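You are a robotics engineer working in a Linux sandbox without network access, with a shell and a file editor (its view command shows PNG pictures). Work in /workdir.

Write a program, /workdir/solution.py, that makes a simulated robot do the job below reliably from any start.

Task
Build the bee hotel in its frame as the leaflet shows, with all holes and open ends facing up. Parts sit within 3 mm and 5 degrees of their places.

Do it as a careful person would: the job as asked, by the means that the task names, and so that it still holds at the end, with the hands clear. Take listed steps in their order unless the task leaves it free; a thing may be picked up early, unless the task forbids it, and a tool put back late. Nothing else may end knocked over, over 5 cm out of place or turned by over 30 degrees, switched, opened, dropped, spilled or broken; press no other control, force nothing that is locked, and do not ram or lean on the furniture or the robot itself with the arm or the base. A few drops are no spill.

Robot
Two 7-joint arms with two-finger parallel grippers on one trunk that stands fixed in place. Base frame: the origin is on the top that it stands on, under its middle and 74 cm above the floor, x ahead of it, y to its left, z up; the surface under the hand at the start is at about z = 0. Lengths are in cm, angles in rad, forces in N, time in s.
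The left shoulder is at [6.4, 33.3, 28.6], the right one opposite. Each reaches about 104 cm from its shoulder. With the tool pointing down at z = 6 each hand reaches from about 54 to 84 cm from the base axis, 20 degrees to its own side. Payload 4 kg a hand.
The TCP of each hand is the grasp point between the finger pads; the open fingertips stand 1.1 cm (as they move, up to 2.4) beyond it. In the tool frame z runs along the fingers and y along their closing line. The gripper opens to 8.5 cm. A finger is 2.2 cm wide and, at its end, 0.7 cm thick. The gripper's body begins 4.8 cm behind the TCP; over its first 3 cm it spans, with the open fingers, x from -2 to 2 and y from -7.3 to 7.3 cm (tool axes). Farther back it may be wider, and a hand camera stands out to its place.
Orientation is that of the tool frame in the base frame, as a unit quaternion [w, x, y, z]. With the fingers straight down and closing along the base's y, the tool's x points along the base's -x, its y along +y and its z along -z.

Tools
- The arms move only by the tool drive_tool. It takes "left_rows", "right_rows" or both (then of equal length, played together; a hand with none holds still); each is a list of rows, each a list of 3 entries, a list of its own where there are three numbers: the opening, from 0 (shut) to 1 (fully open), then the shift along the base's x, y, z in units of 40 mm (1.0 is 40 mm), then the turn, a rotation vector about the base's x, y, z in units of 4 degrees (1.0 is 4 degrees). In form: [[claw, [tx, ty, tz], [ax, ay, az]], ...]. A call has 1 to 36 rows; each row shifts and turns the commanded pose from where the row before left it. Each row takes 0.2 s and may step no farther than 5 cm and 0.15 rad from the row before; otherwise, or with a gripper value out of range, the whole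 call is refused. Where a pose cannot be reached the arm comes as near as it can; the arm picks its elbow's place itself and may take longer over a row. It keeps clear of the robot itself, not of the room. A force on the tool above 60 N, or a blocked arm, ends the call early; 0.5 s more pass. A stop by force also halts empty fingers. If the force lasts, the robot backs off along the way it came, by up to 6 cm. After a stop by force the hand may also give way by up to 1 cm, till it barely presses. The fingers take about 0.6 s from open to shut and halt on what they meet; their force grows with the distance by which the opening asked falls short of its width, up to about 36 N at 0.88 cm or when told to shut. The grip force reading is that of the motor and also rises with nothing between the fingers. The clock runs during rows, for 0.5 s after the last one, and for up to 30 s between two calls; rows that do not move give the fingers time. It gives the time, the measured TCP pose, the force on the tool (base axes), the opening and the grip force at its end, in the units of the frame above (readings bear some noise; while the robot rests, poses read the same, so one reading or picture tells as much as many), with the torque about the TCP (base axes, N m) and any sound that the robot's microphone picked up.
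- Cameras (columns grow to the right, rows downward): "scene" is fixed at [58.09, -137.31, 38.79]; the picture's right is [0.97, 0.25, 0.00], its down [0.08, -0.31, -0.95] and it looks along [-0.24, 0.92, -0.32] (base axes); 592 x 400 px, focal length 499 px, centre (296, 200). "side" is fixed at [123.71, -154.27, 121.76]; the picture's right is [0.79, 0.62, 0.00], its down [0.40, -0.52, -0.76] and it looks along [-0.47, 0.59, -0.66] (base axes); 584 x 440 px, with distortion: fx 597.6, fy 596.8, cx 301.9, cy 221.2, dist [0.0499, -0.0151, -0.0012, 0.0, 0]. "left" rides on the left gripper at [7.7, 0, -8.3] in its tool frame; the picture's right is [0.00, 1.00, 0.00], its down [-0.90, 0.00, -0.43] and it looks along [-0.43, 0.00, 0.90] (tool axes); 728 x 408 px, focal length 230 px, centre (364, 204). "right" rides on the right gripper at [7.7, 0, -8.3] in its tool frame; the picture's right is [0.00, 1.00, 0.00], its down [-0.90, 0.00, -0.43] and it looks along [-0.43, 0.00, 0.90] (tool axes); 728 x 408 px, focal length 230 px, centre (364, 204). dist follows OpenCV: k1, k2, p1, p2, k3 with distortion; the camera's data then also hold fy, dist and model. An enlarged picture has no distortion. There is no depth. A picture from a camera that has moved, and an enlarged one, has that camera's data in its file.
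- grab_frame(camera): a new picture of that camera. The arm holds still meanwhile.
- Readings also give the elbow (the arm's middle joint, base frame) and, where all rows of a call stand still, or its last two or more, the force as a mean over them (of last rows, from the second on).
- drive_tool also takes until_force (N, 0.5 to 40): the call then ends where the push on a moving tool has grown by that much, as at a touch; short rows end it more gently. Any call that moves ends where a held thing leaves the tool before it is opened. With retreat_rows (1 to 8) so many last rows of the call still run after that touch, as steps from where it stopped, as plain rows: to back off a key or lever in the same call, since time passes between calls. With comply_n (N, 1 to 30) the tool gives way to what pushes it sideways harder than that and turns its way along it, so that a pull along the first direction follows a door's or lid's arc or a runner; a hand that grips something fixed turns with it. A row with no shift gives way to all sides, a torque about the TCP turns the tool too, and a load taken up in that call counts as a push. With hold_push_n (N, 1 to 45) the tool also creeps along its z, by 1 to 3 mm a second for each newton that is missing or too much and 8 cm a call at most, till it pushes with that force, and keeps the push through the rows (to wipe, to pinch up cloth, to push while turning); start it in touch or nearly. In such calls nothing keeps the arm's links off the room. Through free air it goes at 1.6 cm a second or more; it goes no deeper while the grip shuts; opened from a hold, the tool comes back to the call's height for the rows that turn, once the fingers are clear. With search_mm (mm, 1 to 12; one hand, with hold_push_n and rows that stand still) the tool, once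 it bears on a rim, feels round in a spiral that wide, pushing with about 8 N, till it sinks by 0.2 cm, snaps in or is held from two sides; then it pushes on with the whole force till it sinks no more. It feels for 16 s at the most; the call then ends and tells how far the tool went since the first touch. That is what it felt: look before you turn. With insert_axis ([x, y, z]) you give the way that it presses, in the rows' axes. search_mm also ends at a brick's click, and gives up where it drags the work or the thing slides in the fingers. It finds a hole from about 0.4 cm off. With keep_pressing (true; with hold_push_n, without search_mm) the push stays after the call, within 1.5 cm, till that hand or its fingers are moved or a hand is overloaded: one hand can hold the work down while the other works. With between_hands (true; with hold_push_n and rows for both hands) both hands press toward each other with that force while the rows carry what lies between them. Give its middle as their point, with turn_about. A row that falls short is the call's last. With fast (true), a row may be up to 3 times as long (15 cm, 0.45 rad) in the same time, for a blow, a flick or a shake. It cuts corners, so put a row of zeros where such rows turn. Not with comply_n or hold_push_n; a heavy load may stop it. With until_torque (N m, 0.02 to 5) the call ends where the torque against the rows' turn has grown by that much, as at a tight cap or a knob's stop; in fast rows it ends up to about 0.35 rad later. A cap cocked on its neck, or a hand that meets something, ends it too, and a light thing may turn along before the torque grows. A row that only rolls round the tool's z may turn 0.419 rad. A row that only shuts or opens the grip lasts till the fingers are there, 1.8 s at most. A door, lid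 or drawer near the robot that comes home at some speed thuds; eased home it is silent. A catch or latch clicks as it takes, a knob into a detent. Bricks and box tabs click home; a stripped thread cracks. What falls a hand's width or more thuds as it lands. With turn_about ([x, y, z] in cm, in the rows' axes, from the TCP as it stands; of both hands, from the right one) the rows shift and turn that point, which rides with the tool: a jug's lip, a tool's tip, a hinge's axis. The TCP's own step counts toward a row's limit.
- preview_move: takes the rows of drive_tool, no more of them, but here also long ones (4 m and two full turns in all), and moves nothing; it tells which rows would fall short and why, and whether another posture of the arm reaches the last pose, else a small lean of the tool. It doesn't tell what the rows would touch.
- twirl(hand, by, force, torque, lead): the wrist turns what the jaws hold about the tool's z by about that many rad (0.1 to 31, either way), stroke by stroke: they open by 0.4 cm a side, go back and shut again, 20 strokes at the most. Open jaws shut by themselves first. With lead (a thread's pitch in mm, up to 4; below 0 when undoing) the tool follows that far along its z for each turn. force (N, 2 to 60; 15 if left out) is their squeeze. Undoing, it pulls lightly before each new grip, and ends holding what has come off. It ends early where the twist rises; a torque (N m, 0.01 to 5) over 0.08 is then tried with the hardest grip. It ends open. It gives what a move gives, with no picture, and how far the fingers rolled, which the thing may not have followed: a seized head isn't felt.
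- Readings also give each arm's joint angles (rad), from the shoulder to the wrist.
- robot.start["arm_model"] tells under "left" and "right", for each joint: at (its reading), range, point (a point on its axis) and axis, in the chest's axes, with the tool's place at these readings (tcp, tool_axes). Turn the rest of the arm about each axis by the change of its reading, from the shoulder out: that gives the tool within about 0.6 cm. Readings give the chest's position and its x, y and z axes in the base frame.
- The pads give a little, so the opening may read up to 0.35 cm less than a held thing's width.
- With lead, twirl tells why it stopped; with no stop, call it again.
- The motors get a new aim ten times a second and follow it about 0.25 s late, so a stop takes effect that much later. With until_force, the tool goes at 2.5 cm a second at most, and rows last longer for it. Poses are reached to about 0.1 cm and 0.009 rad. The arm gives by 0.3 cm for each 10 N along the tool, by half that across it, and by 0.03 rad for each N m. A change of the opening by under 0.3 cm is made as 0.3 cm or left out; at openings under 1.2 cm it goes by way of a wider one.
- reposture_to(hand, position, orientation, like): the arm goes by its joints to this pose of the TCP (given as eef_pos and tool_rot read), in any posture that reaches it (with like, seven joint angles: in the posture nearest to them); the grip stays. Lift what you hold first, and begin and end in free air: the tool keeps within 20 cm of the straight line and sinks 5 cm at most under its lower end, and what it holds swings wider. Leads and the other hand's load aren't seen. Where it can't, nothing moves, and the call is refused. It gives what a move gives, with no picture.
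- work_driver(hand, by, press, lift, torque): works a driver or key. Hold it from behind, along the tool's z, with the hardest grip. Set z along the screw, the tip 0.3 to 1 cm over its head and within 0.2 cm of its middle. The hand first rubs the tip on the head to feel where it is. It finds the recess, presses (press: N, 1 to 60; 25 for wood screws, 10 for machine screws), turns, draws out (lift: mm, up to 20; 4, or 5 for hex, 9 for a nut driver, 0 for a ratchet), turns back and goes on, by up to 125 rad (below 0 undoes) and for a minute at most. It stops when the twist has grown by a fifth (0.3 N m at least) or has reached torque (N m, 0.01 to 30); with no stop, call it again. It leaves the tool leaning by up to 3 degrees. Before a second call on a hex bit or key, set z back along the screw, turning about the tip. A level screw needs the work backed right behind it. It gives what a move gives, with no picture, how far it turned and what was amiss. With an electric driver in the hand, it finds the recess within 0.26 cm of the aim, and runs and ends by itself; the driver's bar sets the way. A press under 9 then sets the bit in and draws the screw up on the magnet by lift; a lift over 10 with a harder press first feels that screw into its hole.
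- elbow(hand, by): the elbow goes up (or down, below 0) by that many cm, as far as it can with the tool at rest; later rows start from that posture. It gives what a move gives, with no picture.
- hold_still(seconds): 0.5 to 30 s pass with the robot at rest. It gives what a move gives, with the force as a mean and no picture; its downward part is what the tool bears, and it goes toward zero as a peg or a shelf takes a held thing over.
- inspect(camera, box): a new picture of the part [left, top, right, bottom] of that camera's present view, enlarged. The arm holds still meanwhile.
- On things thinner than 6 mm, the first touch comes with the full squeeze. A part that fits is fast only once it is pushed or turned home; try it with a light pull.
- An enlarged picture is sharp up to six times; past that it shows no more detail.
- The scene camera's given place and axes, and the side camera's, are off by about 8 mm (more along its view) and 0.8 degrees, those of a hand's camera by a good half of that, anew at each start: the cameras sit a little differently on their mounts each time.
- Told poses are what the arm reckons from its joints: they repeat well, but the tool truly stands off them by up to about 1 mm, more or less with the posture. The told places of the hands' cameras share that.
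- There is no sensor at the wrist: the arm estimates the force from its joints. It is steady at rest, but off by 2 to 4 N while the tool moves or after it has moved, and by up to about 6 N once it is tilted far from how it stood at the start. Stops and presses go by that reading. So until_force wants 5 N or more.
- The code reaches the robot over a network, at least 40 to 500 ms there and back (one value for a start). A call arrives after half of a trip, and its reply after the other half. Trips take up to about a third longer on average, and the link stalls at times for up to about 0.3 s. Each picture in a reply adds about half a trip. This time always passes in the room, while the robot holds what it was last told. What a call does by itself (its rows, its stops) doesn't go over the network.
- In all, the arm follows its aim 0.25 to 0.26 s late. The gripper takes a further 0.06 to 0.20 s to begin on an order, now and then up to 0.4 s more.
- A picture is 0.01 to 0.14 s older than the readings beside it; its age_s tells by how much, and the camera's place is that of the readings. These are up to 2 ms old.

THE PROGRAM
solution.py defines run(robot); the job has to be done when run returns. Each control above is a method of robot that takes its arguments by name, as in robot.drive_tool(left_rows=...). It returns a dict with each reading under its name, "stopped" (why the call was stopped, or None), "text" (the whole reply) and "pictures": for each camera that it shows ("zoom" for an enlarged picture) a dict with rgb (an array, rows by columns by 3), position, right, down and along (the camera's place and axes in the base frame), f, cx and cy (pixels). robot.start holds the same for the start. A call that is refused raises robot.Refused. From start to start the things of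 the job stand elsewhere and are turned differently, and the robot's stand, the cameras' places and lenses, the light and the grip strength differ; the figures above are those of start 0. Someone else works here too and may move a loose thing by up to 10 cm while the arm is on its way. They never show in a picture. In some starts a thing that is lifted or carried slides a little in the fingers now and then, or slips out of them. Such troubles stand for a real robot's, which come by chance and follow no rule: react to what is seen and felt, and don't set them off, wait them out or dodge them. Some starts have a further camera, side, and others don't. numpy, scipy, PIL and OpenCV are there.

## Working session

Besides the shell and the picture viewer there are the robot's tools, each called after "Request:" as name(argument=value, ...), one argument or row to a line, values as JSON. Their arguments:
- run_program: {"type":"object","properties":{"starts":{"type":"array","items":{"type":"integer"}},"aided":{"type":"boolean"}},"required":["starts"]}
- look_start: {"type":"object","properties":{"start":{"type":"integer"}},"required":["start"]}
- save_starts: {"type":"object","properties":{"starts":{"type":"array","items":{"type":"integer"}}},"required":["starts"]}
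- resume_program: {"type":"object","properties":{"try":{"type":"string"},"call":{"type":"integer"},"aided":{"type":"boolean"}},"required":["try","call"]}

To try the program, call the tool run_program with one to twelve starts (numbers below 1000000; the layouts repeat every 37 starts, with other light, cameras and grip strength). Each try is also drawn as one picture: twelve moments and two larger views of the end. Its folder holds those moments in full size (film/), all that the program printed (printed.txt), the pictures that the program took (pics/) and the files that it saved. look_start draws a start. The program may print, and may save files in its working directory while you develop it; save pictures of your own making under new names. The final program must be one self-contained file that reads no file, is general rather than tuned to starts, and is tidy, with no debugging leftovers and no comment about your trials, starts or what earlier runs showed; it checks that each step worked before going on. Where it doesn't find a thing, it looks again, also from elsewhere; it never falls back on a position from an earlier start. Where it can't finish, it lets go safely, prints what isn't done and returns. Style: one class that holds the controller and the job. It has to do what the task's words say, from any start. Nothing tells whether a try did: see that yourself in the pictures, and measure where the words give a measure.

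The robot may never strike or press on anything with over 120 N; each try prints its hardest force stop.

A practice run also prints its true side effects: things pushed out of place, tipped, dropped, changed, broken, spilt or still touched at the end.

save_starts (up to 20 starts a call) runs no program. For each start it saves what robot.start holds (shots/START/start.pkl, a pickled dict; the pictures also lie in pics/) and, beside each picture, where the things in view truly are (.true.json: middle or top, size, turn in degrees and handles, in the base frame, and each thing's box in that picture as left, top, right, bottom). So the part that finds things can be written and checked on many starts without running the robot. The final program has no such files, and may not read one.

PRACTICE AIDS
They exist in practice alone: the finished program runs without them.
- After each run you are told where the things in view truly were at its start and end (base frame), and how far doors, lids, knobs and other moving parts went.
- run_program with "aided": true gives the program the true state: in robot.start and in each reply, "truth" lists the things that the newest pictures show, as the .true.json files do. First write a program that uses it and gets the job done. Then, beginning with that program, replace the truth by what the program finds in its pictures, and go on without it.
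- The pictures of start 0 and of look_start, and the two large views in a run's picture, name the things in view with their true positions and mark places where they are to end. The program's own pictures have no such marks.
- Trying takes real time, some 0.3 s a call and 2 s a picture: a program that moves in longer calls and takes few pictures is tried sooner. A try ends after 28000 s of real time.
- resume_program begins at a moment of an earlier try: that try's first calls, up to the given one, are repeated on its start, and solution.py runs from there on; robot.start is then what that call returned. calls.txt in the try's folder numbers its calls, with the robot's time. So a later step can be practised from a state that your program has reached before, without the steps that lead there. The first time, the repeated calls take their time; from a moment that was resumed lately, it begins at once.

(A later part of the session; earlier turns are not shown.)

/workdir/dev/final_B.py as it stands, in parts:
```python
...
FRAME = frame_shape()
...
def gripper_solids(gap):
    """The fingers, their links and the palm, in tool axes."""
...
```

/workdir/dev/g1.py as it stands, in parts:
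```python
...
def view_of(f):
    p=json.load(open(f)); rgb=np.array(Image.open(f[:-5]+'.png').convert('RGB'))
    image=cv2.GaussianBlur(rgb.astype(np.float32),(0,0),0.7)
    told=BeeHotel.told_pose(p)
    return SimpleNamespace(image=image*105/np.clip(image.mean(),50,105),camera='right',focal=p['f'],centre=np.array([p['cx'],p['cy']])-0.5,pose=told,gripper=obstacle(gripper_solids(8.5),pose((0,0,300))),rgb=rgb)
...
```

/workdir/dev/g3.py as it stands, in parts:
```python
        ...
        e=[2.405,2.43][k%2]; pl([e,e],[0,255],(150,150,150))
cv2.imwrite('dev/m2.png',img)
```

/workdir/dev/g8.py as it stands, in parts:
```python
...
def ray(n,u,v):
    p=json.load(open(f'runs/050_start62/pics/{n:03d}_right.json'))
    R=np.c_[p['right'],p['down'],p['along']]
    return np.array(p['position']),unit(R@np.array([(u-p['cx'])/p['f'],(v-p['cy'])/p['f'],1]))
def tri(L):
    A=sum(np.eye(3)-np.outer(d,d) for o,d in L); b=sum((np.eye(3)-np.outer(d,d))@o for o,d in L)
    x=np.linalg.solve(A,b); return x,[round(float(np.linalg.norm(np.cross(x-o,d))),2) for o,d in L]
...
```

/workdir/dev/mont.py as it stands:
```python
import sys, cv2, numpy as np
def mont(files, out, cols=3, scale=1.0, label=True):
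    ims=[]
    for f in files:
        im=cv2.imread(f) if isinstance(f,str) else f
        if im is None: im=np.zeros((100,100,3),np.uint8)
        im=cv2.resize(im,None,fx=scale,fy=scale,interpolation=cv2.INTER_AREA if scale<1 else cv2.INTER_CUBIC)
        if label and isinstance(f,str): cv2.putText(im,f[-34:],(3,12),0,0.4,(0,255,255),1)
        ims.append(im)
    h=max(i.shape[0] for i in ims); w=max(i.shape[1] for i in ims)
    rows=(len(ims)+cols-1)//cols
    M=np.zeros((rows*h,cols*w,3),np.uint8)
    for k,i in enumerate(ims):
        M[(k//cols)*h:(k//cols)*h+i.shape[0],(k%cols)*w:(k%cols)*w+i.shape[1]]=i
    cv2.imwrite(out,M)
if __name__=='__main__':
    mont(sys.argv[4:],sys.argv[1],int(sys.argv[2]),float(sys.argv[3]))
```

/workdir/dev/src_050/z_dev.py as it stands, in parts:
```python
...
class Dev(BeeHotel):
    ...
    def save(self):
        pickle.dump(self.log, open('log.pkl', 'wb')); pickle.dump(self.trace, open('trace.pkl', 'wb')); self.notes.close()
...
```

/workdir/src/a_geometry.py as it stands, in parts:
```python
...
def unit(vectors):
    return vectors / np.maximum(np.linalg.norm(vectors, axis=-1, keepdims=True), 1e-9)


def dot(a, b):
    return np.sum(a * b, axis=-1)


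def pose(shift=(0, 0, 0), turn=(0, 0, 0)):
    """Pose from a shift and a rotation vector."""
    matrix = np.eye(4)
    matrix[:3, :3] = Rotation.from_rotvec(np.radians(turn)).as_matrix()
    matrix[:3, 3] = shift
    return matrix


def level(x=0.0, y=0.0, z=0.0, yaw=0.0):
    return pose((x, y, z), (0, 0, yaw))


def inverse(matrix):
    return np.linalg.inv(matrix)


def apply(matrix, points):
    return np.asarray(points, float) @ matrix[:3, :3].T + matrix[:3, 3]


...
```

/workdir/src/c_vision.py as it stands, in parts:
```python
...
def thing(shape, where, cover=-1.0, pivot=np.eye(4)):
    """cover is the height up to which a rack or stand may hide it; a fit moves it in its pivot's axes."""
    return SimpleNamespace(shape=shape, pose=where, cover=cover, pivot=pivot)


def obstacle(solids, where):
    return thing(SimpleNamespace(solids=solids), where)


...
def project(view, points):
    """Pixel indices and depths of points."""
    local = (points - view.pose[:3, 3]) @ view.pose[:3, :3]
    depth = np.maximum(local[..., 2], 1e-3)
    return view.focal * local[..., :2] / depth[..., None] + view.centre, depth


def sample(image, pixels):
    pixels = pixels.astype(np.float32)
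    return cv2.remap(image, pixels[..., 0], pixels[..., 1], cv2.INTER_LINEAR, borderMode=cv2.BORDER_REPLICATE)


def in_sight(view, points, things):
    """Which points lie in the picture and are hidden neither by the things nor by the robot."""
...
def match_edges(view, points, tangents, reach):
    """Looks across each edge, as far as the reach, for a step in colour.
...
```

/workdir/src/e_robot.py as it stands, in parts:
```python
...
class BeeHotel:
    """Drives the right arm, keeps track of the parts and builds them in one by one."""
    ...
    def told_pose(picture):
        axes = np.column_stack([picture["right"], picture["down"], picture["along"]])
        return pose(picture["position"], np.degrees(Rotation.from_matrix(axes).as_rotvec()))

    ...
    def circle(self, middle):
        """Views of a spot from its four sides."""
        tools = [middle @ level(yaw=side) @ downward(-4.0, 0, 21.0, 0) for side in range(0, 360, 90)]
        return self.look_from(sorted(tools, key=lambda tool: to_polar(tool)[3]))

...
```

```bash
cd /workdir && cat >> dev/g8.py <<'E'
print('after',tri([ray(425,333,24),ray(428,353,76),ray(431,356,13),ray(669,431,152)]))
print('before',tri([ray(7,479,147),ray(0,470,178)]))
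for n,u,v in ((7,479,147),(0,470,178),(0,205,168),(669,431,152),(669,428,5),(7,220,0)):
    o,d=ray(n,u,v); print(n,o+d*(0.3-o[2])/d[2])
E
python dev/g8.py | tail -8
```

```text
after (array([  7.26652478, -48.29265589,  -0.24941891]), [0.86, 0.53, 0.51, 0.34])
before (array([ 13.6312568 , -47.6376672 ,  -2.80117437]), [1.77, 1.77])
7 [ 13.45832836 -51.28726774   0.3       ]
0 [ 13.06982925 -47.18666478   0.3       ]
0 [ 11.03004058 -98.10034291   0.3       ]
669 [  7.64671365 -49.01472029   0.3       ]
669 [  8.93699063 -63.17079549   0.3       ]
7 [ 11.57831839 -89.75404785   0.3       ]
```

```bash
cd /workdir && ls runs/050_start62/film; cat > dev/g9.py <<'E'
from g1 import *
run=sys.argv[1]; ims=[]
for n in map(int,sys.argv[2:]):
    v=view_of(f'runs/{run}/pics/{n:03d}_right.json')
    X,Y=np.meshgrid(np.arange(-5,30,0.1),np.arange(-105,-35,0.1))
    im=sample(v.rgb,project(v,np.dstack([X,Y,0*X]))[0]).copy()
    for x in range(0,30,5): cv2.line(im,((x+5)*10,0),((x+5)*10,700),(255,0,0),1)
    for y in range(-100,-35,10): cv2.line(im,(0,(y+105)*10),(350,(y+105)*10),(255,0,0),1)
    cv2.putText(im,str(n),(5,20),0,0.7,(255,255,0),2); ims.append(im)
Image.fromarray(np.hstack(ims)).save('dev/m2.png')
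E
python dev/g9.py 050_start62 0 7 425 656 669
```

```text
00_0s.png
01_40s.png
02_90s.png
03_116s.png
04_183s.png
05_262s.png
06_412s.png
07_585s.png
08_825s.png
09_970s.png
10_1136s.png
11_1273s.png
```

View /workdir/dev/m2.png

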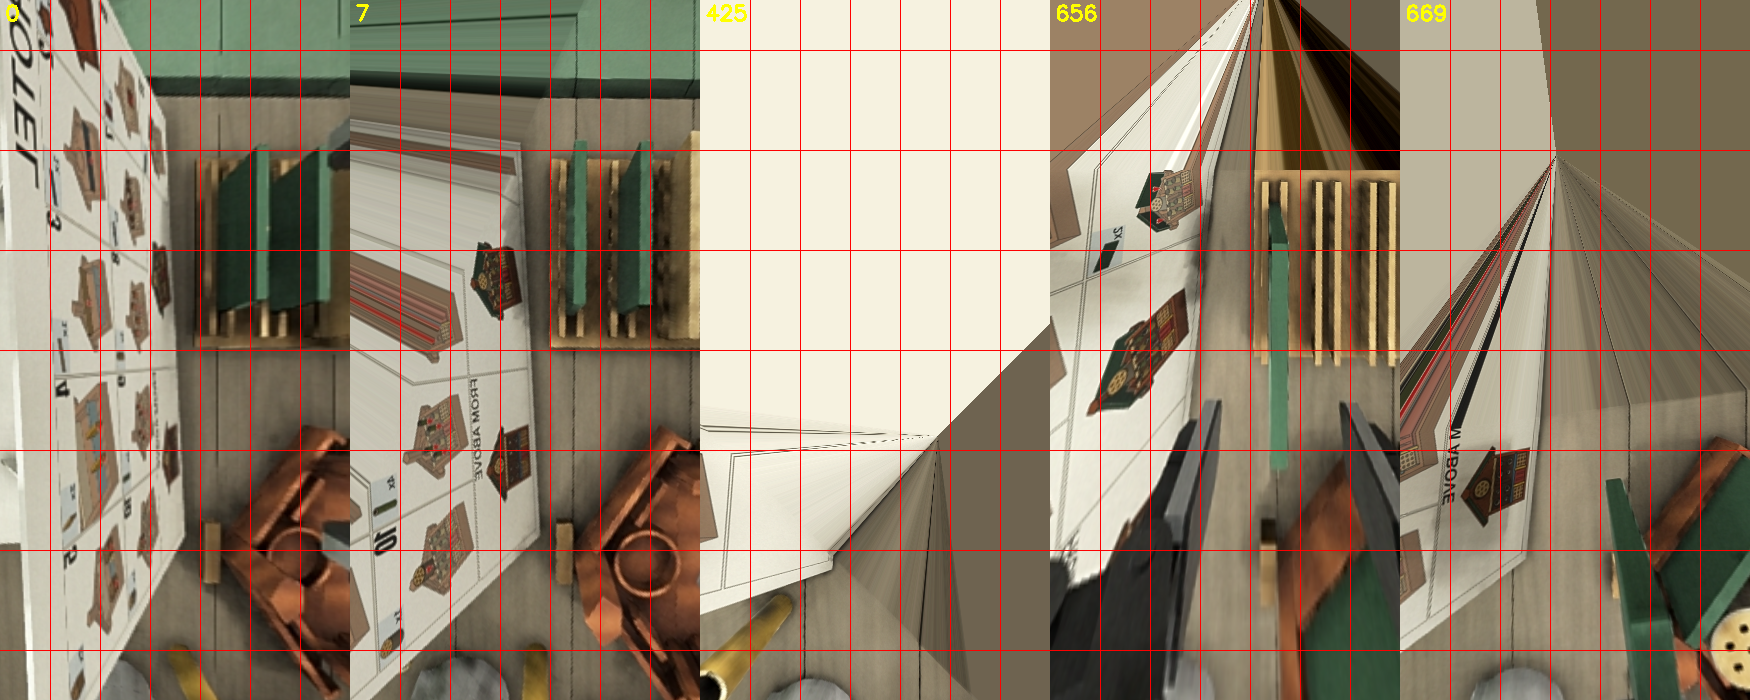

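```bash
cd /workdir && sed -n 76,100p solution.py; sed -n 698,900p solution.py
```

```text
# ---------------------------------------------------------------- edge models
# An edge sample is a row of 13 numbers: point, tangent, the normals of the two faces
# that meet there, and the radius by which the edge is rounded about that point.
# A solid is a convex body given by its corners and its faces' planes.

def rectangle(x0, x1, y0, y1):
    return [(x0, y0), (x1, y0), (x1, y1), (x0, y1)]


def solid(outline, bottom, top):
    """Upright prism on a convex outline."""
    outline = np.array(outline, float)
    sides = np.roll(outline, -1, axis=0) - outline
    if np.sum(outline[:, 0] * sides[:, 1] - outline[:, 1] * sides[:, 0]) < 0:
        return solid(outline[::-1], bottom, top)
    walls = unit(np.c_[sides[:, 1], -sides[:, 0], np.zeros(len(sides))])
    corners = np.vstack([np.c_[outline, np.full(len(outline), z)] for z in (bottom, top)])
    return SimpleNamespace(corners=corners, normals=np.vstack([walls, UP, -UP]),
                           offsets=np.r_[dot(walls[:, :2], outline), top, -bottom])


def disc(radius, bottom, top):
    return solid([radius * direction(a)[:2] for a in range(0, 360, 30)], bottom, top)



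def best_views(views, point, count):
    """The views that show a point nearest and most steeply."""
    merits = [sample(view.usable, project(view, point)[0][None, None])[0, 0] * in_sight(view, point[None], [])[0]
              / np.linalg.norm(view.pose[:3, 3] - point) for view in views]
    return [views[i] for i in np.argsort(merits)[::-1][:count] if merits[i] > 0.002]


def plan_of_edges(views, height, corner, size, cell):
    """Mean edge field of the views, laid on the level plane at that height."""
    total, weights = np.zeros((size[1], size[0], 2), np.float32), np.full(size[::-1], 0.3, np.float32)
    grid = np.array([[cell, 0, corner[0]], [0, cell, corner[1]], [0, 0, height], [0, 0, 1]])
    for view in views:
        lens = np.array([[view.focal, 0, view.centre[0]], [0, view.focal, view.centre[1]], [0, 0, 1]])
        warp = lens @ inverse(view.pose)[:3] @ grid
        flags = cv2.INTER_LINEAR | cv2.WARP_INVERSE_MAP
        weight = cv2.warpPerspective(view.usable, warp, size, flags=flags)
        if weight.any():
            flat = cv2.warpPerspective(view.image, warp, size, flags=flags, borderMode=cv2.BORDER_REPLICATE)
            total += edge_field(flat) * weight[..., None]
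            weights += weight
    return total / weights[..., None]


def best_matches(plan, corner, cell, points, tangents, yaws):
    """Yields the places (x, y, yaw) at which level edges fit a plan of edges, best first."""
    half = int(np.linalg.norm(points[:, :2], axis=1).max() / cell) + 2
    size = [cv2.getOptimalDFTSize(n + half) for n in plan.shape[:2]]
    padded = np.zeros((*size, 2), np.float32)
    padded[:plan.shape[0], :plan.shape[1]] = plan
    spectrum = cv2.dft(padded)
    best, best_yaw = np.zeros(size, np.float32), np.zeros(size, np.float32)
    for yaw in yaws:
        cells = np.round(apply(level(yaw=yaw), points)[:, :2] / cell).astype(int)
        template = np.zeros_like(padded)
        np.add.at(template, (cells[:, 1], cells[:, 0]), doubled(apply(level(yaw=yaw), tangents)) / len(points))
        score = cv2.idft(cv2.mulSpectrums(spectrum, cv2.dft(template), 0, conjB=True), flags=cv2.DFT_SCALE)[..., 0]
        best_yaw[score > best] = yaw
        best = np.maximum(best, score)
    while True:
        _, score, _, (column, row) = cv2.minMaxLoc(best)
        if score < 0.2:
            return
        yield corner[0] + column * cell, corner[1] + row * cell, float(best_yaw[row, column])
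        cv2.circle(best, (column, row), int(0.7 / cell), 0, -1)


def level_edges(shape, height):
    """Points and tangents of the shape's level edges at that height."""
    edges = shape.edges
    corners = edges[:, :3] + edges[:, 12:] * unit(edges[:, 6:9] + edges[:, 9:12])
    keep = (np.abs(corners[:, 2] - height) < 0.1) & (np.abs(edges[:, 5]) < 0.1)
    return corners[keep], edges[keep, 3:6]


# ---------------------------------------------------------------- maps of the bench
# Maps cover the work area: heights in cells of half a cm, all others in cells of one cm.

WORK_AREA = np.array([(-4.0, -96.0), (70.0, 14.0)])
MAP_X, MAP_Y = np.meshgrid(*(np.arange(low, high) for low, high in WORK_AREA.T))


def around(spot, reach):
    return spot[:2] - reach, spot[:2] + reach


def holder_of(parts):
    """A box round parts that stands for the rack or stand that holds them."""
    points = np.vstack([corners_of(part)[:, :2] for part in parts]).astype(np.float32)
    middle, size, yaw = cv2.minAreaRect(points)
    outline = cv2.boxPoints((middle, (size[0] + 4.4, size[1] + 4.4), yaw))
    return obstacle([solid(outline, 0, parts[0].shape.holder)], np.eye(4))


def height_map(things, margin):
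    """The height of the things, each widened by the margin."""
    heights = np.zeros(2 * np.array(MAP_X.shape), np.float32)
    bodies = [apply(other.pose, body.corners) for other in things for body in other.shape.solids]
    for corners in sorted(bodies, key=lambda c: c[:, 2].max()):
        cells = np.round(2 * (corners[:, :2] - WORK_AREA[0])).astype(np.int32)
        cv2.fillConvexPoly(heights, cv2.convexHull(cells), corners[:, 2].max())
    return cv2.dilate(heights, cv2.getStructuringElement(cv2.MORPH_ELLIPSE, (1 + 2 * round(2 * margin),) * 2))


def height_at(heights, points):
    return sample(heights, 2 * (points[..., :2] - WORK_AREA[0]))


def hazard_map(things):
    """Zero well inside the area that the things span, which is surely on the bench; it grows toward the outside."""
    points = np.vstack([corners_of(item)[:, :2] for item in things]) - WORK_AREA[0]
    outside = cv2.fillConvexPoly(np.ones(MAP_X.shape, np.uint8), cv2.convexHull(np.round(points).astype(np.int32)), 0)
    beyond, within = (cv2.distanceTransform(side, cv2.DIST_L2, 5) for side in (outside, 1 - outside))
    return (np.maximum(10 + beyond - within, 0) / 5) ** 2


def lift_map(heights, load):
    """How far a load of points must be lifted, when shifted to each cell, to clear the heights."""
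    load = load[np.argsort(load[:, 2])]
    cells, lowest = np.unique(np.round(2 * load[:, :2]).astype(int), axis=0, return_index=True)
    border, (rows, columns) = np.abs(cells).max(), heights.shape
    padded, lift = np.pad(heights, border), np.full(MAP_X.shape, -np.inf)
    for (x, y), z in zip(cells + border, load[lowest, 2]):
        np.maximum(lift, padded[y:y + rows:2, x:x + columns:2] - z, out=lift)
    return lift


def strain_map(tool, lift):
    """The arm's strain when the tool is shifted to each cell and lifted; nearness to column and mast counts too."""
    shifts = np.dstack([MAP_X, MAP_Y, lift])
    column, mast = (np.linalg.norm((shifts + tool[:3, 3] - post)[..., :2], axis=2) for post in (SHOULDER, MAST))
    return strain(tool, shifts) + 0.3 * np.maximum(22 - column, 0) + np.maximum(15 - mast, 0)


def load_points(shape, grip):
    """Points on a held part and on the gripper, in the part's axes."""
    body = [shape.edges[:, :3] * (scale, scale, 1) for scale in (0.4, 0.7, 1.0)]
    return np.vstack([*body, apply(grip, gripper_points(gap_for(shape, grip)))])


def cheapest_cells(lifts, tolls, climb_tolls, start, end):
    """The cells (layer, row, column) of the cheapest way through a stack of maps."""
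    numbers = np.arange(lifts.size).reshape(lifts.shape)
    strides = np.array(numbers.strides) // numbers.itemsize
    lifts, tolls, climb_tolls = map(np.ravel, np.broadcast_arrays(lifts, tolls, climb_tolls))
    links = []
    for step in ((1, 0, 0), (0, 1, 0), (0, 0, 1), (0, 1, 1), (0, 1, -1)):
        here = numbers[:len(numbers) - step[0], 1:-1, 1:-1].ravel()
        there = here + strides @ step
        links.append((np.linalg.norm(step) * (tolls[here] + tolls[there]) / 2
                      + climb_tolls[here] * np.abs(lifts[here] - lifts[there]), here, there))
    costs, here, there = np.hstack(links)
    graph = coo_matrix((costs, (here.astype(int), there.astype(int))), shape=(lifts.size,) * 2)
    onward = dijkstra(graph, directed=False, indices=numbers[end], return_predecessors=True)[1]
    way = [numbers[start]]
    while onward[way[-1]] >= 0:
        way.append(onward[way[-1]])
    return np.unravel_index(way, numbers.shape)


def low_way(shape, grip, start, goal, heights, hazard):
    """Upright poses of a held part, resting on the heights, that lead from above the start to above the goal.

    The way keeps low, away from the bench's edge and within the arm's reach.
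    """
    load, yaw = load_points(shape, grip), heading(start[:, 0])
    turn = (to_polar(goal @ grip) - to_polar(start @ grip))[[1, 3]].sum()
    turn += (heading(goal[:, 0]) - yaw - turn + 180) % 360 - 180
    yaws = np.linspace(yaw, yaw + turn, int(abs(turn) / 7) + 2)
    lifts = np.array([lift_map(heights, apply(level(yaw=angle), load)) for angle in yaws])
    strains = np.array([strain_map(level(yaw=angle) @ grip, lift) for angle, lift in zip(yaws, lifts)])
    cells = [np.round(where[:2, 3] - WORK_AREA[0]).astype(int)[::-1] for where in (start, goal)]
    cells = np.clip(cells, 1, np.array(MAP_X.shape) - 2)
    tolls = 1 + 0.5 * lifts + 2 * hazard + 8 * strains
    way = cheapest_cells(lifts, tolls, 1.5 + 15 * np.sqrt(hazard), (0, *cells[0]), (-1, *cells[1]))
    way = [level(MAP_X[r, c], MAP_Y[r, c], lifts[n, r, c], yaws[n]) for n, r, c in zip(*way)]
    way[0][:2, 3], way[-1][:2, 3] = start[:2, 3], goal[:2, 3]
    return way


def along_slot(shape, grip, start, goal, rack, heights):
    """Upright poses of a held board, resting on the heights, that lead along its slot till it is out of the rack."""
    box, load = rack.shape.solids[0], load_points(shape, grip)
    end = np.argmax(box.normals @ start[:3, 0] * dot(start[:3, 0], (goal - start)[:3, 3]))
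    length = box.offsets[end] - dot(box.normals[end], start[:3, 3]) + shape.length / 2
    way = [level(*(start[:3, 3] + d * box.normals[end])[:2], 0, heading(start[:, 0])) for d in np.arange(length + 2.5)]
    lifts = [np.max(height_at(heights, apply(where, load)[None]) - load[:, 2]) for where in way]
    return [nudged(where, UP * max(lift, shape.seat)) for where, lift in zip(way, lifts)]


# ---------------------------------------------------------------- fallen parts

def likeness(view, shape, known):
    """How near each pixel's colour is to the shape's; zero on the known parts of that shape."""
    near = np.exp(-(off_tint(view.image, shape) / 0.25) ** 2).astype(np.float32)
    for part in known:
        pixels, depth = project(view, corners_of(part))
        if part.shape is shape and depth.min() > 3:
            cv2.fillConvexPoly(near, cv2.convexHull(np.round(pixels).astype(np.int32)), 0.0)
    return near


def agreement(shape, turns, middles, view, colours, field):
    """For many poses of a shape about its middle, how well a view's colours and edge field agree with it."""
    def pixels_of(points):
        return project(view, (points - shape.middle) @ turns.transpose(0, 2, 1) + middles[:, None])[0]

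    colour = sample(colours, pixels_of(shape.core)).mean(axis=1)
    edges = shape.edges[::len(shape.edges) // 140 * 2 + 1]
    tangents, first, second, rounding = edges[:, 3:6], edges[:, 6:9], edges[:, 9:12], edges[:, 12:]
    to_eye = (view.pose[:3, 3] - middles)[:, None] @ turns + shape.middle - edges[:, :3]
    faceless = ~first.any(axis=1)
    seen = faceless | (dot(to_eye, first) > 0) | (dot(to_eye, second) > 0)
    points = edges[:, :3] + rounding * unit(first + second + faceless[:, None] * np.cross(tangents, to_eye))
    pixels = pixels_of(points)
    along = unit(pixels_of(points + 0.01 * tangents) - pixels)
    return colour + np.sum(seen * dot(sample(field, pixels), doubled(along)), axis=1) / (seen.sum(axis=1) + 1)


def scattered(shape, area, heights, random, count=24000):
    """Turns and middles of parts strewn over the area, half of them askew, on the bench or on the heights."""
    quarters = Rotation.from_euler("xyz", 90 * random.integers(0, 4, (count, 3)), degrees=True)
```

```bash
cd /workdir && sed -n 1298,1504p solution.py
```

```text
        return self.look_from(tools)

    def fan(self, spot):
        """Three views aimed back at a spot beside the arm's column."""
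        side, tools = np.copysign(1, spot[1] - SHOULDER[1]), []
        for radius, bearing in ((22.0, 30 * side), (22.0, 62 * side), (33.0, 62 * side)):
            yaw = heading(spot - SHOULDER - radius * direction(bearing)) - bearing
            tools.append(from_polar([radius, bearing, 22.0, np.clip(yaw % 360, 30, 330), 0, 0]))
        return self.look_from(tools)

    # ------------------------------------------------------------ finding

    def calibrate(self, views, items, reaches):
        """Fits the things and the hand camera's mount to the views together."""
        loose = [(item, standing(item.shape)) for item in items]
        self.mounts["right"] = self.mounts["right"] @ fit(views, loose, items, reaches, MOUNT_SPREAD)

    def calibrate_scene_camera(self):
        """Fits the scene camera's pose to the frame; the camera stays unused if no pose fits well."""
        view = self.look_closely(self.overview, corners_of(self.frame) + np.array([[[-3, -3, -3]], [[3, 3, 3]]]))
        told, seen, fits = view.pose, thing(FRAME, self.frame.pose), []
        scan([view], seen, self.loose, told, [span(4.0, 0.1), span(4.0, 0.1), 0, 0, 0, 0])
        for x, y in product(span(0.4, 0.2), repeat=2):
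            view.pose = self.frame.pose @ inverse(seen.pose) @ told @ level(x, y)
            fit([view], [(self.frame, np.zeros(6))], self.loose, (0.4, 0.3, 0.2, 0.15, 0.1), [1, 1, 1.5, 0.8, 0.8, 0.8])
            fits.append((support([view], self.frame, self.loose)[0], view.pose))
        share, self.overview.pose = max(fits, key=itemgetter(0))
        self.mounts["scene"] = inverse(told) @ self.overview.pose
        if share < 0.8:
            self.overview = None

    @staticmethod
    def spot_frame(views):
        """The frame's rough pose, or None."""
        (corner, far), cell = WORK_AREA, 0.25
        size = tuple(int(n) for n in (far - corner) / cell)
        plan = cv2.GaussianBlur(plan_of_edges(views, WALL_TOP, corner, size, cell), (0, 0), 0.8)
        points, tangents = level_edges(FRAME, WALL_TOP)
        for x, y, yaw in best_matches(plan, corner, cell, points - FRAME_MIDDLE[:3, 3], tangents, range(0, 360, 3)):
            return level(x, y, 0, yaw) @ inverse(FRAME_MIDDLE)
        return None

    def measure_frame(self, rough, close, wide):
        """Calibrates the hand camera's mount on the frame; tells whether the views then agree."""
        middles = []
        for view in close:
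            seen = thing(FRAME, rough)
            ranges = [span(2.0, 0.2), span(2.0, 0.2), span(1.2, 0.6), 0, 0, span(2, 2)]
            scan([view], seen, [], rough @ FRAME_MIDDLE, ranges)
            fit([view], [(seen, [1, 1, 1, 0.3, 0.3, 3])], [], (0.4, 0.3, 0.2))
            middles.append((seen.pose @ FRAME_MIDDLE)[:3, 3])
        middle = np.mean(middles, axis=0) * (1, 1, 0)
        shift = pose(np.mean([(middle - m) @ view.pose[:3, :3] for m, view in zip(middles, close)], axis=0))
        self.frame = thing(FRAME, level(*middle, heading(seen.pose[:, 0])) @ inverse(FRAME_MIDDLE))
        self.mounts["right"] = self.mounts["right"] @ shift
        for view in close + wide:
            view.pose = view.pose @ shift
        self.calibrate(close + wide, [self.frame], (0.4, 0.3, 0.2, 0.15, 0.1))
        return min(support([view], self.frame, [])[0] for view in close) > 0.7

    def missing(self, shape):
        """How many parts of that shape are not known to be anywhere."""
        return sum(step.shape is shape for step in self.steps) - sum(item.shape is shape for item in self.scenery())

    def candidates(self, views, shape, area, count):
        """Up to count parts of that shape that the views may show standing ready in the area."""
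        corner, cell = np.array(area[0]), 0.15
        size = tuple(int(n) for n in (area[1] - corner) / cell)
        plan = plan_of_edges(views, shape.seat + shape.top, corner, size, cell)
        points, tangents = level_edges(shape, shape.top)
        yaws = np.arange(0, 180, 24 / np.linalg.norm(points[:, :2], axis=1).max()) if shape.symmetry else [0]
        fixed, found = [self.frame, *self.built], []
        for x, y, yaw in islice(best_matches(plan, corner, cell, points, tangents, yaws), 80):
            near = best_views(views, np.array([x, y, shape.seat + shape.top]), 4)
            parts = [thing(shape, level(x, y, shape.seat, yaw + turn), shape.holder - 0.1)
                     for turn in range(0, max(shape.symmetry, 1), 180)]
            off = off_colour(near, parts[0], fixed)
            if off > 0.3 or any(overlap(parts[0], other) for other in fixed):
                continue
            for part in parts:
                fit(near, [(part, standing(shape))], fixed, (0.3, 0.2, 0.12))
                part.merit = support(near, part, fixed)[0] - 0.8 * max(0.0, off - 0.08)
            found.append(best_of(parts))
            if len(found) == count:
                break
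        return found

    def find_parts(self, views, area=WORK_AREA):
        """Adds to the loose parts those missing ones that the views show standing ready in the area."""
        found = [part for shape in KIT if self.missing(shape)
                 for part in self.candidates(views, shape, area, self.missing(shape) + 5)]
        for part in sorted(found, key=lambda part: -part.merit):
            if part.merit > 0.55 and self.missing(part.shape) and not any(overlap(part, t) for t in self.loose):
                self.loose.append(part)
        self.missed = [part for part in self.missed if self.missing(part.shape)]

    def rated(self, views, shape, where):
        """A part fitted to the views from that pose, with a merit that favours its top showing and pointing up."""
        part, things = thing(shape, where, pivot=pose(shape.middle)), self.scenery()
        views = showing(views, part, self.things())
        fit(views, [(part, adrift(shape, 0.5))], things, (0.45, 0.3, 0.2, 0.12))
        share, count = support(views, part, things)
        off = off_colour(views, part, self.things())
        taken = any(np.linalg.norm(middle_of(part) - middle_of(other)) < 1.5 for other in self.built + self.loose)
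        sunk = max(0.0, -0.3 - corners_of(part)[:, 2].min())
        doubt = sum(np.linalg.norm(middle_of(part) - spot) < 10 for spot in self.empty_spots)
        part.merit = (share * min(1.0, count / 80, 0.4 + 0.2 * len(views)) - 0.8 * max(0.0, off - 0.15) - taken - sunk
                      - 0.04 * doubt + 0.15 * openness(views, part, things) + 0.02 * part.pose[2, 2])
        return part

    def locate(self, views, shape, last=None):
        """The missing part of that shape that the views most likely show, anywhere or near where it last was."""
        heights = height_map(self.things() + self.fixtures, 0)
        area = around(middle_of(last), 17) if last else WORK_AREA
        guesses = [part.pose for part in self.candidates(views, shape, area, 3) + [last] * bool(last)]
        guesses += [self.place_of(step) for step in self.steps[len(self.built):] if step.shape is shape]
        found = [self.rated(views, shape, where) for where in guesses]
        for attempt in range(6 if last else 2):
            if last and attempt % 2 == 0:
                swarm = tumbled(last, heights, self.random)
            else:
                swarm = scattered(shape, area, heights, self.random)
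            guesses = likely_poses(views, shape, swarm, heights, self.things(), self.random)
            found += [self.rated(views, shape, where) for where in guesses]
            found += [self.rated(views, shape, where) for where in twins(shape, best_of(found).pose)]
            part = best_of(found)
            if attempt and part.merit > 0.75:
                break
        if tilt(part.pose) < 2.5:
            part.pose = level(*part.pose[:3, 3], heading(part.pose[:, 0]))
        elif not shape.symmetry:
            part.pose = part.pose @ level(yaw=heading(part.pose[2]))
        elif last and shape.seat and abs(part.pose[2, 2]) < 0.2:
            part.pose = as_it_fell(part, last)
        return part

    def search_near(self, last):
        """Looks round where a missing part last was, and again round what it finds if that is off the middle."""
        self.gap = FULL_GAP
        for attempt in range(2):
            spot = middle_of(last)
            part = self.locate(self.ring(spot), last.shape, last)
            if part.merit < 0.8 and spot[0] < 20:
                part = best_of([part, self.locate(self.fan(spot), last.shape, last)])
            if part.merit > 0.6 and (attempt or np.linalg.norm((middle_of(part) - spot)[:2]) < 8):
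                self.loose.append(part)
                return
            if part.merit < 0.4:
                return
            last = part

    def search(self, shapes):
        """Looks for missing parts where they were last missed, and for those of the shapes all over the work area."""
        while self.missed:
            part = self.missed.pop()
            if self.missing(part.shape):
                self.search_near(part)
        for radius in SWEEP_RADII:
            if any(map(self.missing, shapes)):
                views = self.sweep(radius)
                self.find_parts(views)
                for shape in filter(self.missing, shapes):
                    self.search_near(self.locate(views, shape))

    def survey(self):
        """Finds the frame and the parts, and calibrates the cameras on them."""
        for radius in SWEEP_RADII:
            self.mounts["right"] = np.eye(4)
            wide = self.sweep(radius)
            rough = self.spot_frame(wide)
            close = [] if rough is None else self.circle(rough @ FRAME_MIDDLE)
            if close and self.measure_frame(rough, close, wide):
                break
        else:
            raise RuntimeError("the frame was not found")
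        self.find_parts(close + wide)
        self.calibrate(close + wide, self.things(), (0.2, 0.15, 0.1))
        self.calibrate_scene_camera()
        self.search(KIT)
        self.map_bench()

    def map_bench(self):
        """Notes from the places of the frame and the parts where the cleats, the holders and the bench are."""
        groups = [[part for part in self.loose if part.shape.holder == height]
                  for height in {part.shape.holder for part in self.loose} - {0.0}]
        self.fixtures = [obstacle(CLEATS + FLOOR_AND_RING, self.frame.pose), *map(holder_of, groups)]
        self.hazard = hazard_map(self.things())

    def forget(self, part):
        self.loose = without(self.loose, part)
        self.missed.append(part)
        self.empty_spots.append(middle_of(part))

    def confirm(self, view, part, least=0.6):
        """Fits a loose part to the view; forgets it if it should be seen there and isn't."""
        spread = standing(part.shape) if tilt(part.pose) < FALLEN_TILT else adrift(part.shape, 0.08)
        fit([view], [(part, spread)], self.scenery(), (0.4, 0.3, 0.2, 0.12))
        share, count = support([view], part, self.scenery())
        if share < least and count > 30:
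            self.forget(part)
            return False
        return True

    def upside_down(self, view, part):
        """Whether the view shows a part's holes to be at the other end than its pose has them."""
        return openness([view], part, self.scenery()) < -0.7
```

```bash
cd /workdir && cat dev/lg.py | head -40; cat > dev/g10.py <<'E'
from g1 import *
from scipy.optimize import least_squares
def load(run,upto=None):
    L=pickle.load(open(f'runs/{run}/log.pkl','rb')); mount=[l for l in L if l['camera']=='right'][-1]['mount']
    V=[]
    for l in L:
        if l['camera']!='right' or l['pic']['f']>400 : continue
        if upto and l['tag']!=upto: continue
        rgb=cv2.imdecode(l['png'],1); image=cv2.GaussianBlur(rgb.astype(np.float32),(0,0),0.7); p=l['pic']
        told=BeeHotel.told_pose(p); tool=told@inverse(l['cit'])
        V.append(SimpleNamespace(image=image*105/np.clip(image.mean(),50,105),camera='right',focal=p['f'],centre=np.array([p['cx'],p['cy']])-0.5,pose=told@mount,tool=tool,gripper=obstacle(gripper_solids(l['gap']),tool),rgb=rgb,tag=l['tag'],gap=l['gap']))
    v0=view_of(f'runs/{run}/pics/000_right.json'); tool=v0.pose@inverse(l['cit']); v0.pose=v0.pose@mount; v0.gripper=obstacle(gripper_solids(8.5),tool); v0.tool=tool
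    return v0,V,[l['frame'] for l in L if l['tag']!='survey'][0]
def corners(x,y,yaw,W,H,t,z):
    return apply(level(x,y,z,yaw)@pose(turn=(0,-t,0)),np.array([(0,W/2,0),(0,-W/2,0),(0,-W/2,H),(0,W/2,H)]))
def draw(v,c):
    im=v.rgb.copy()
    for a,b in zip(c,np.roll(c,1,0)):
        px,d=project(v,np.linspace(a,b,80))
        for p in px[d>3]:
            if np.abs(p).max()<2000: cv2.circle(im,tuple(np.round(p).astype(int)),1,(255,0,0),-1)
    return im
if __name__=='__main__':
    v0,V,frame=load('051_start62','survey')
    def res(q):
        c=corners(*q,0.3); r=[project(v0,c[1])[0]-(205,168),project(v0,c[3])[0]-(617,98),project(V[0],c[0])[0]-(479,147)]
        a,b=project(V[0],np.array([c[0],c[0]+0.1*(c[3]-c[0])]))[0]; u=unit(b-a); w=np.array((728,70))-a
        return np.r_[np.concatenate(r),u[0]*w[1]-u[1]*w[0]]
    s=least_squares(res,[12.5,-74.5,-3,46,30,25]); print(s.x,s.fun)
    c=corners(*s.x,0.3)
    ims=[draw(v,c) for v in [v0,*V[:3],*V[8:12]]]
    Image.fromarray(np.vstack([np.hstack(ims[i:i+2]) for i in (0,2,4,6)])).save('dev/m2.png')
E
python dev/g10.py
```

```text
import pickle, sys, cv2, numpy as np
sys.path.insert(0,'/workdir/dev')
from mont import mont
def load(run):
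    import glob
    d=glob.glob(f'/workdir/runs/{run}_*')[0]
    return {e['tag']:e for e in pickle.load(open(d+'/log.pkl','rb'))}
def show(L,tags,out='/workdir/dev/m1.png',cols=2,scale=1.3):
    ims=[]
    for t in tags:
        im=L[t]['pic']['rgb'][:,:,::-1].copy(); cv2.putText(im,t,(3,14),0,0.5,(0,255,255),1); ims.append(im)
    mont(ims,out,cols,scale)
if __name__=='__main__':
    L=load(sys.argv[1]); show(L,sys.argv[5:],sys.argv[2],int(sys.argv[3]),float(sys.argv[4]))
[ 12.24544494 -73.42910473  -3.23286769  48.83139099  29.1377585
  30.48921689] [ 0.04200823 -0.9367823   1.26233866  2.68797612  2.67719988  4.60444775
  4.28741923]
```

View /workdir/dev/m2.png

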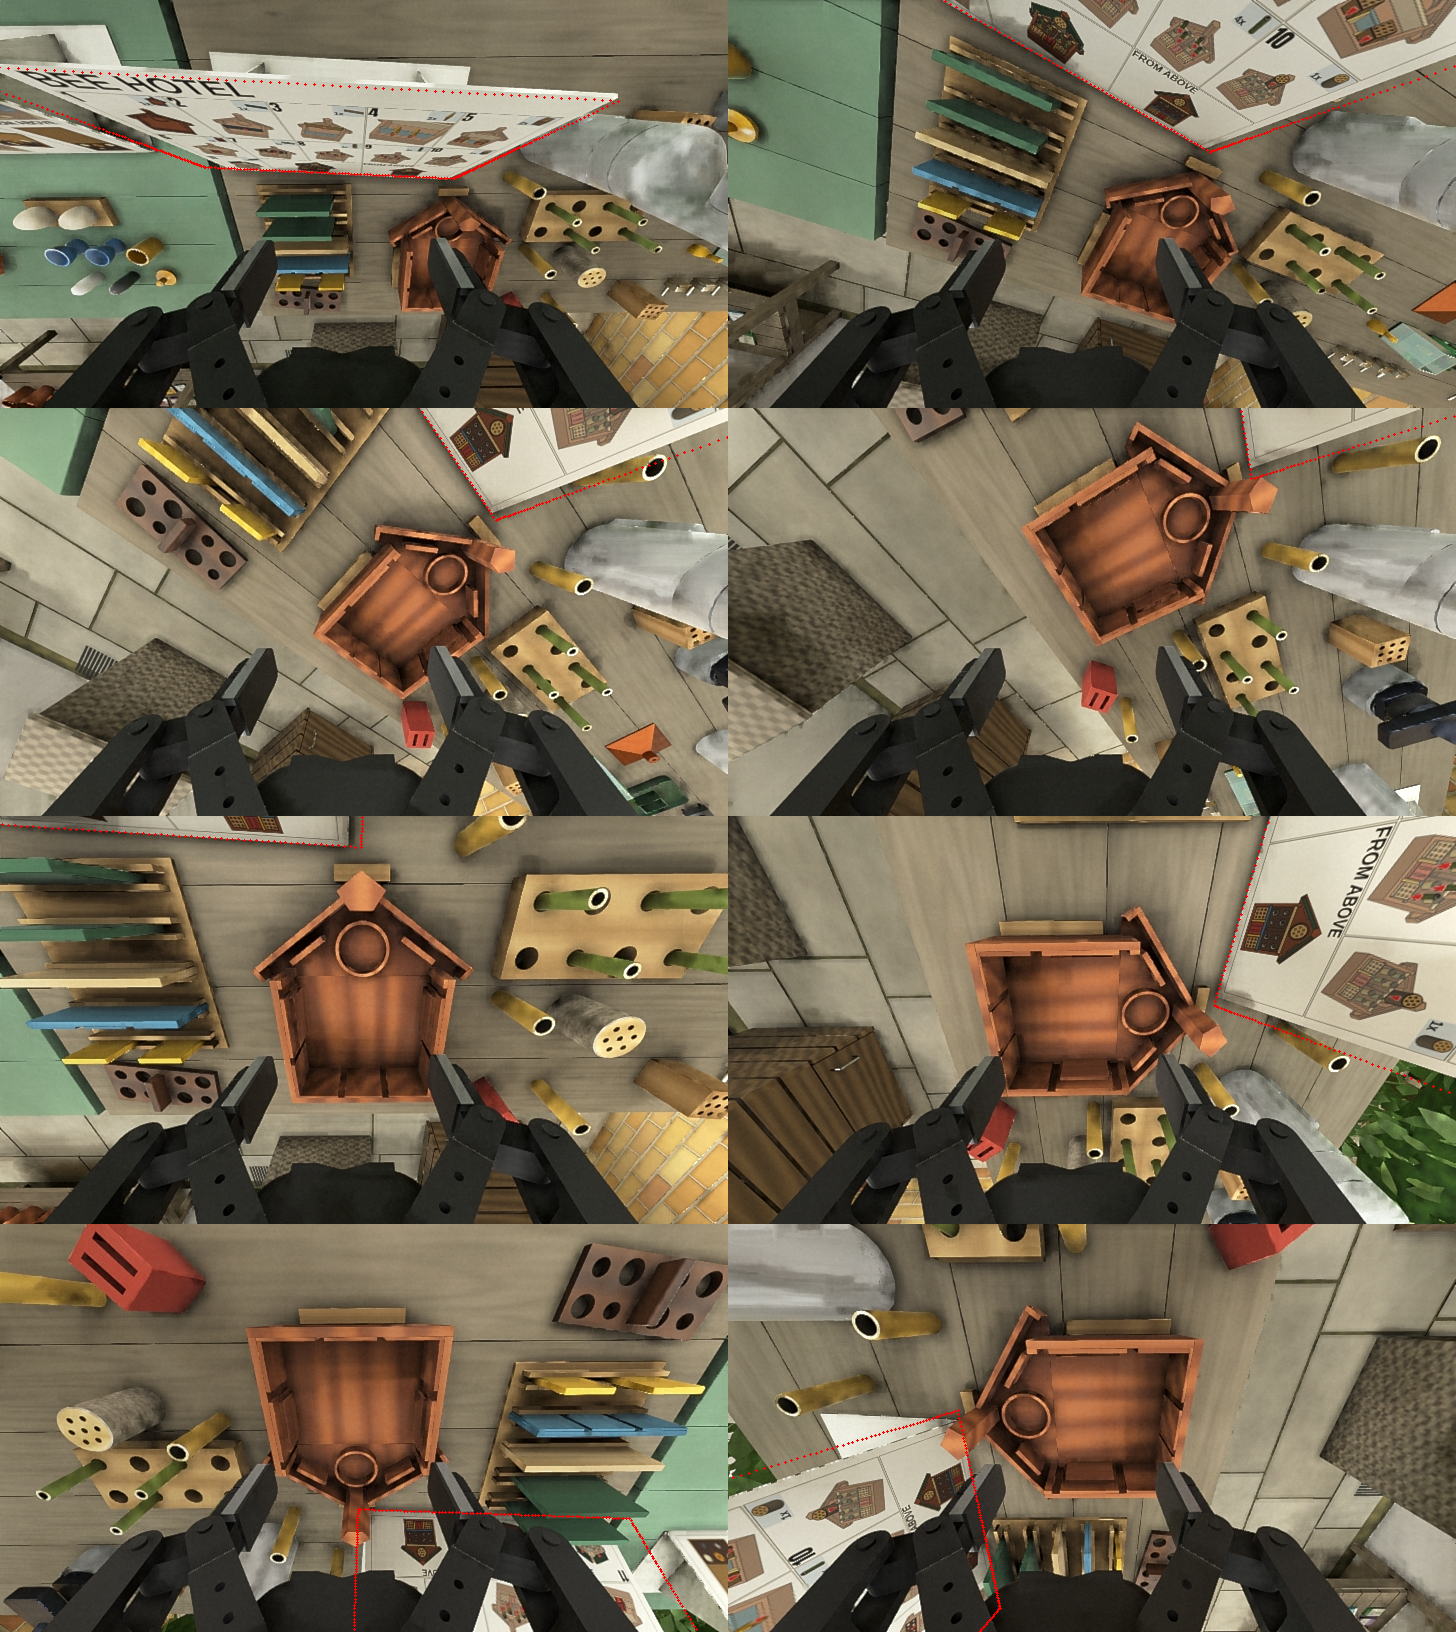

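```bash
cd /workdir && cat > dev/g11.py <<'E'
from g10 import *
v0,V,frame=load('051_start62','survey')
views=[v0,*V[:4],*V[8:12]]
q=np.array([12.25,-73.9,-3.2,47.5,29.1,30.5,0.3])
F=thing(FRAME,frame)
def pts(q):
    c=corners(*q); P=[];T=[]
    for a,b in zip(c,np.roll(c,1,0)):
        P.append(np.linspace(a,b,80)[1:-1]); T.append(np.tile(unit(b-a),(78,1)))
    return np.vstack(P),np.vstack(T)
for reach in (1.0,0.8,0.6,0.4,0.3,0.3):
    P,T=pts(q); M=[]
    for v in views:
        k=in_sight(v,P,[F])
        if k.sum()<3: continue
        pl,miss,st=match_edges(v,P[k],T[k],reach); M.append((k,pl,v.pose[:3,3],np.clip((st-4)/16,0,1)))
    s=least_squares(lambda q:np.concatenate([w*dot(pl,pts(q)[0][k]-o) for k,pl,o,w in M]),q,loss='cauchy',f_scale=0.3*reach); q=s.x
    print(q.round(2),np.median(np.abs(s.fun)))
print(corners(*q), frame[:3,3])
ims=[draw(v,corners(*q)) for v in [v0,V[1],V[9],V[11]]]
Image.fromarray(np.vstack([np.hstack(ims[i:i+2]) for i in (0,2)])).save('dev/m2.png')
E
python dev/g11.py
```

```text
[ 12.3  -73.96  -3.06  47.3   30.21  29.76   0.44] 0.037599349347917865
[ 12.29 -74.11  -3.13  47.54  30.26  29.87   0.48] 0.03176190167189752
[ 12.29 -74.16  -3.18  47.6   30.41  29.93   0.5 ] 0.027309676984271114
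[ 12.28 -74.23  -3.25  47.7   30.54  30.01   0.52] 0.02107678218828113
[ 12.28 -74.3   -3.29  47.81  30.55  30.05   0.54] 0.015718347315552883
[ 12.28 -74.31  -3.29  47.84  30.54  30.05   0.54] 0.016275604802496846
[[ 13.6487132  -50.4307892    0.53894792]
 [ 10.90154078 -98.18953161   0.53894792]
 [ -4.36599952 -97.31131406  26.9703145 ]
 [ -1.61882711 -49.55257166  26.9703145 ]] [ 4.30534418e+01 -4.90157007e+01 -1.68838340e-10]
```

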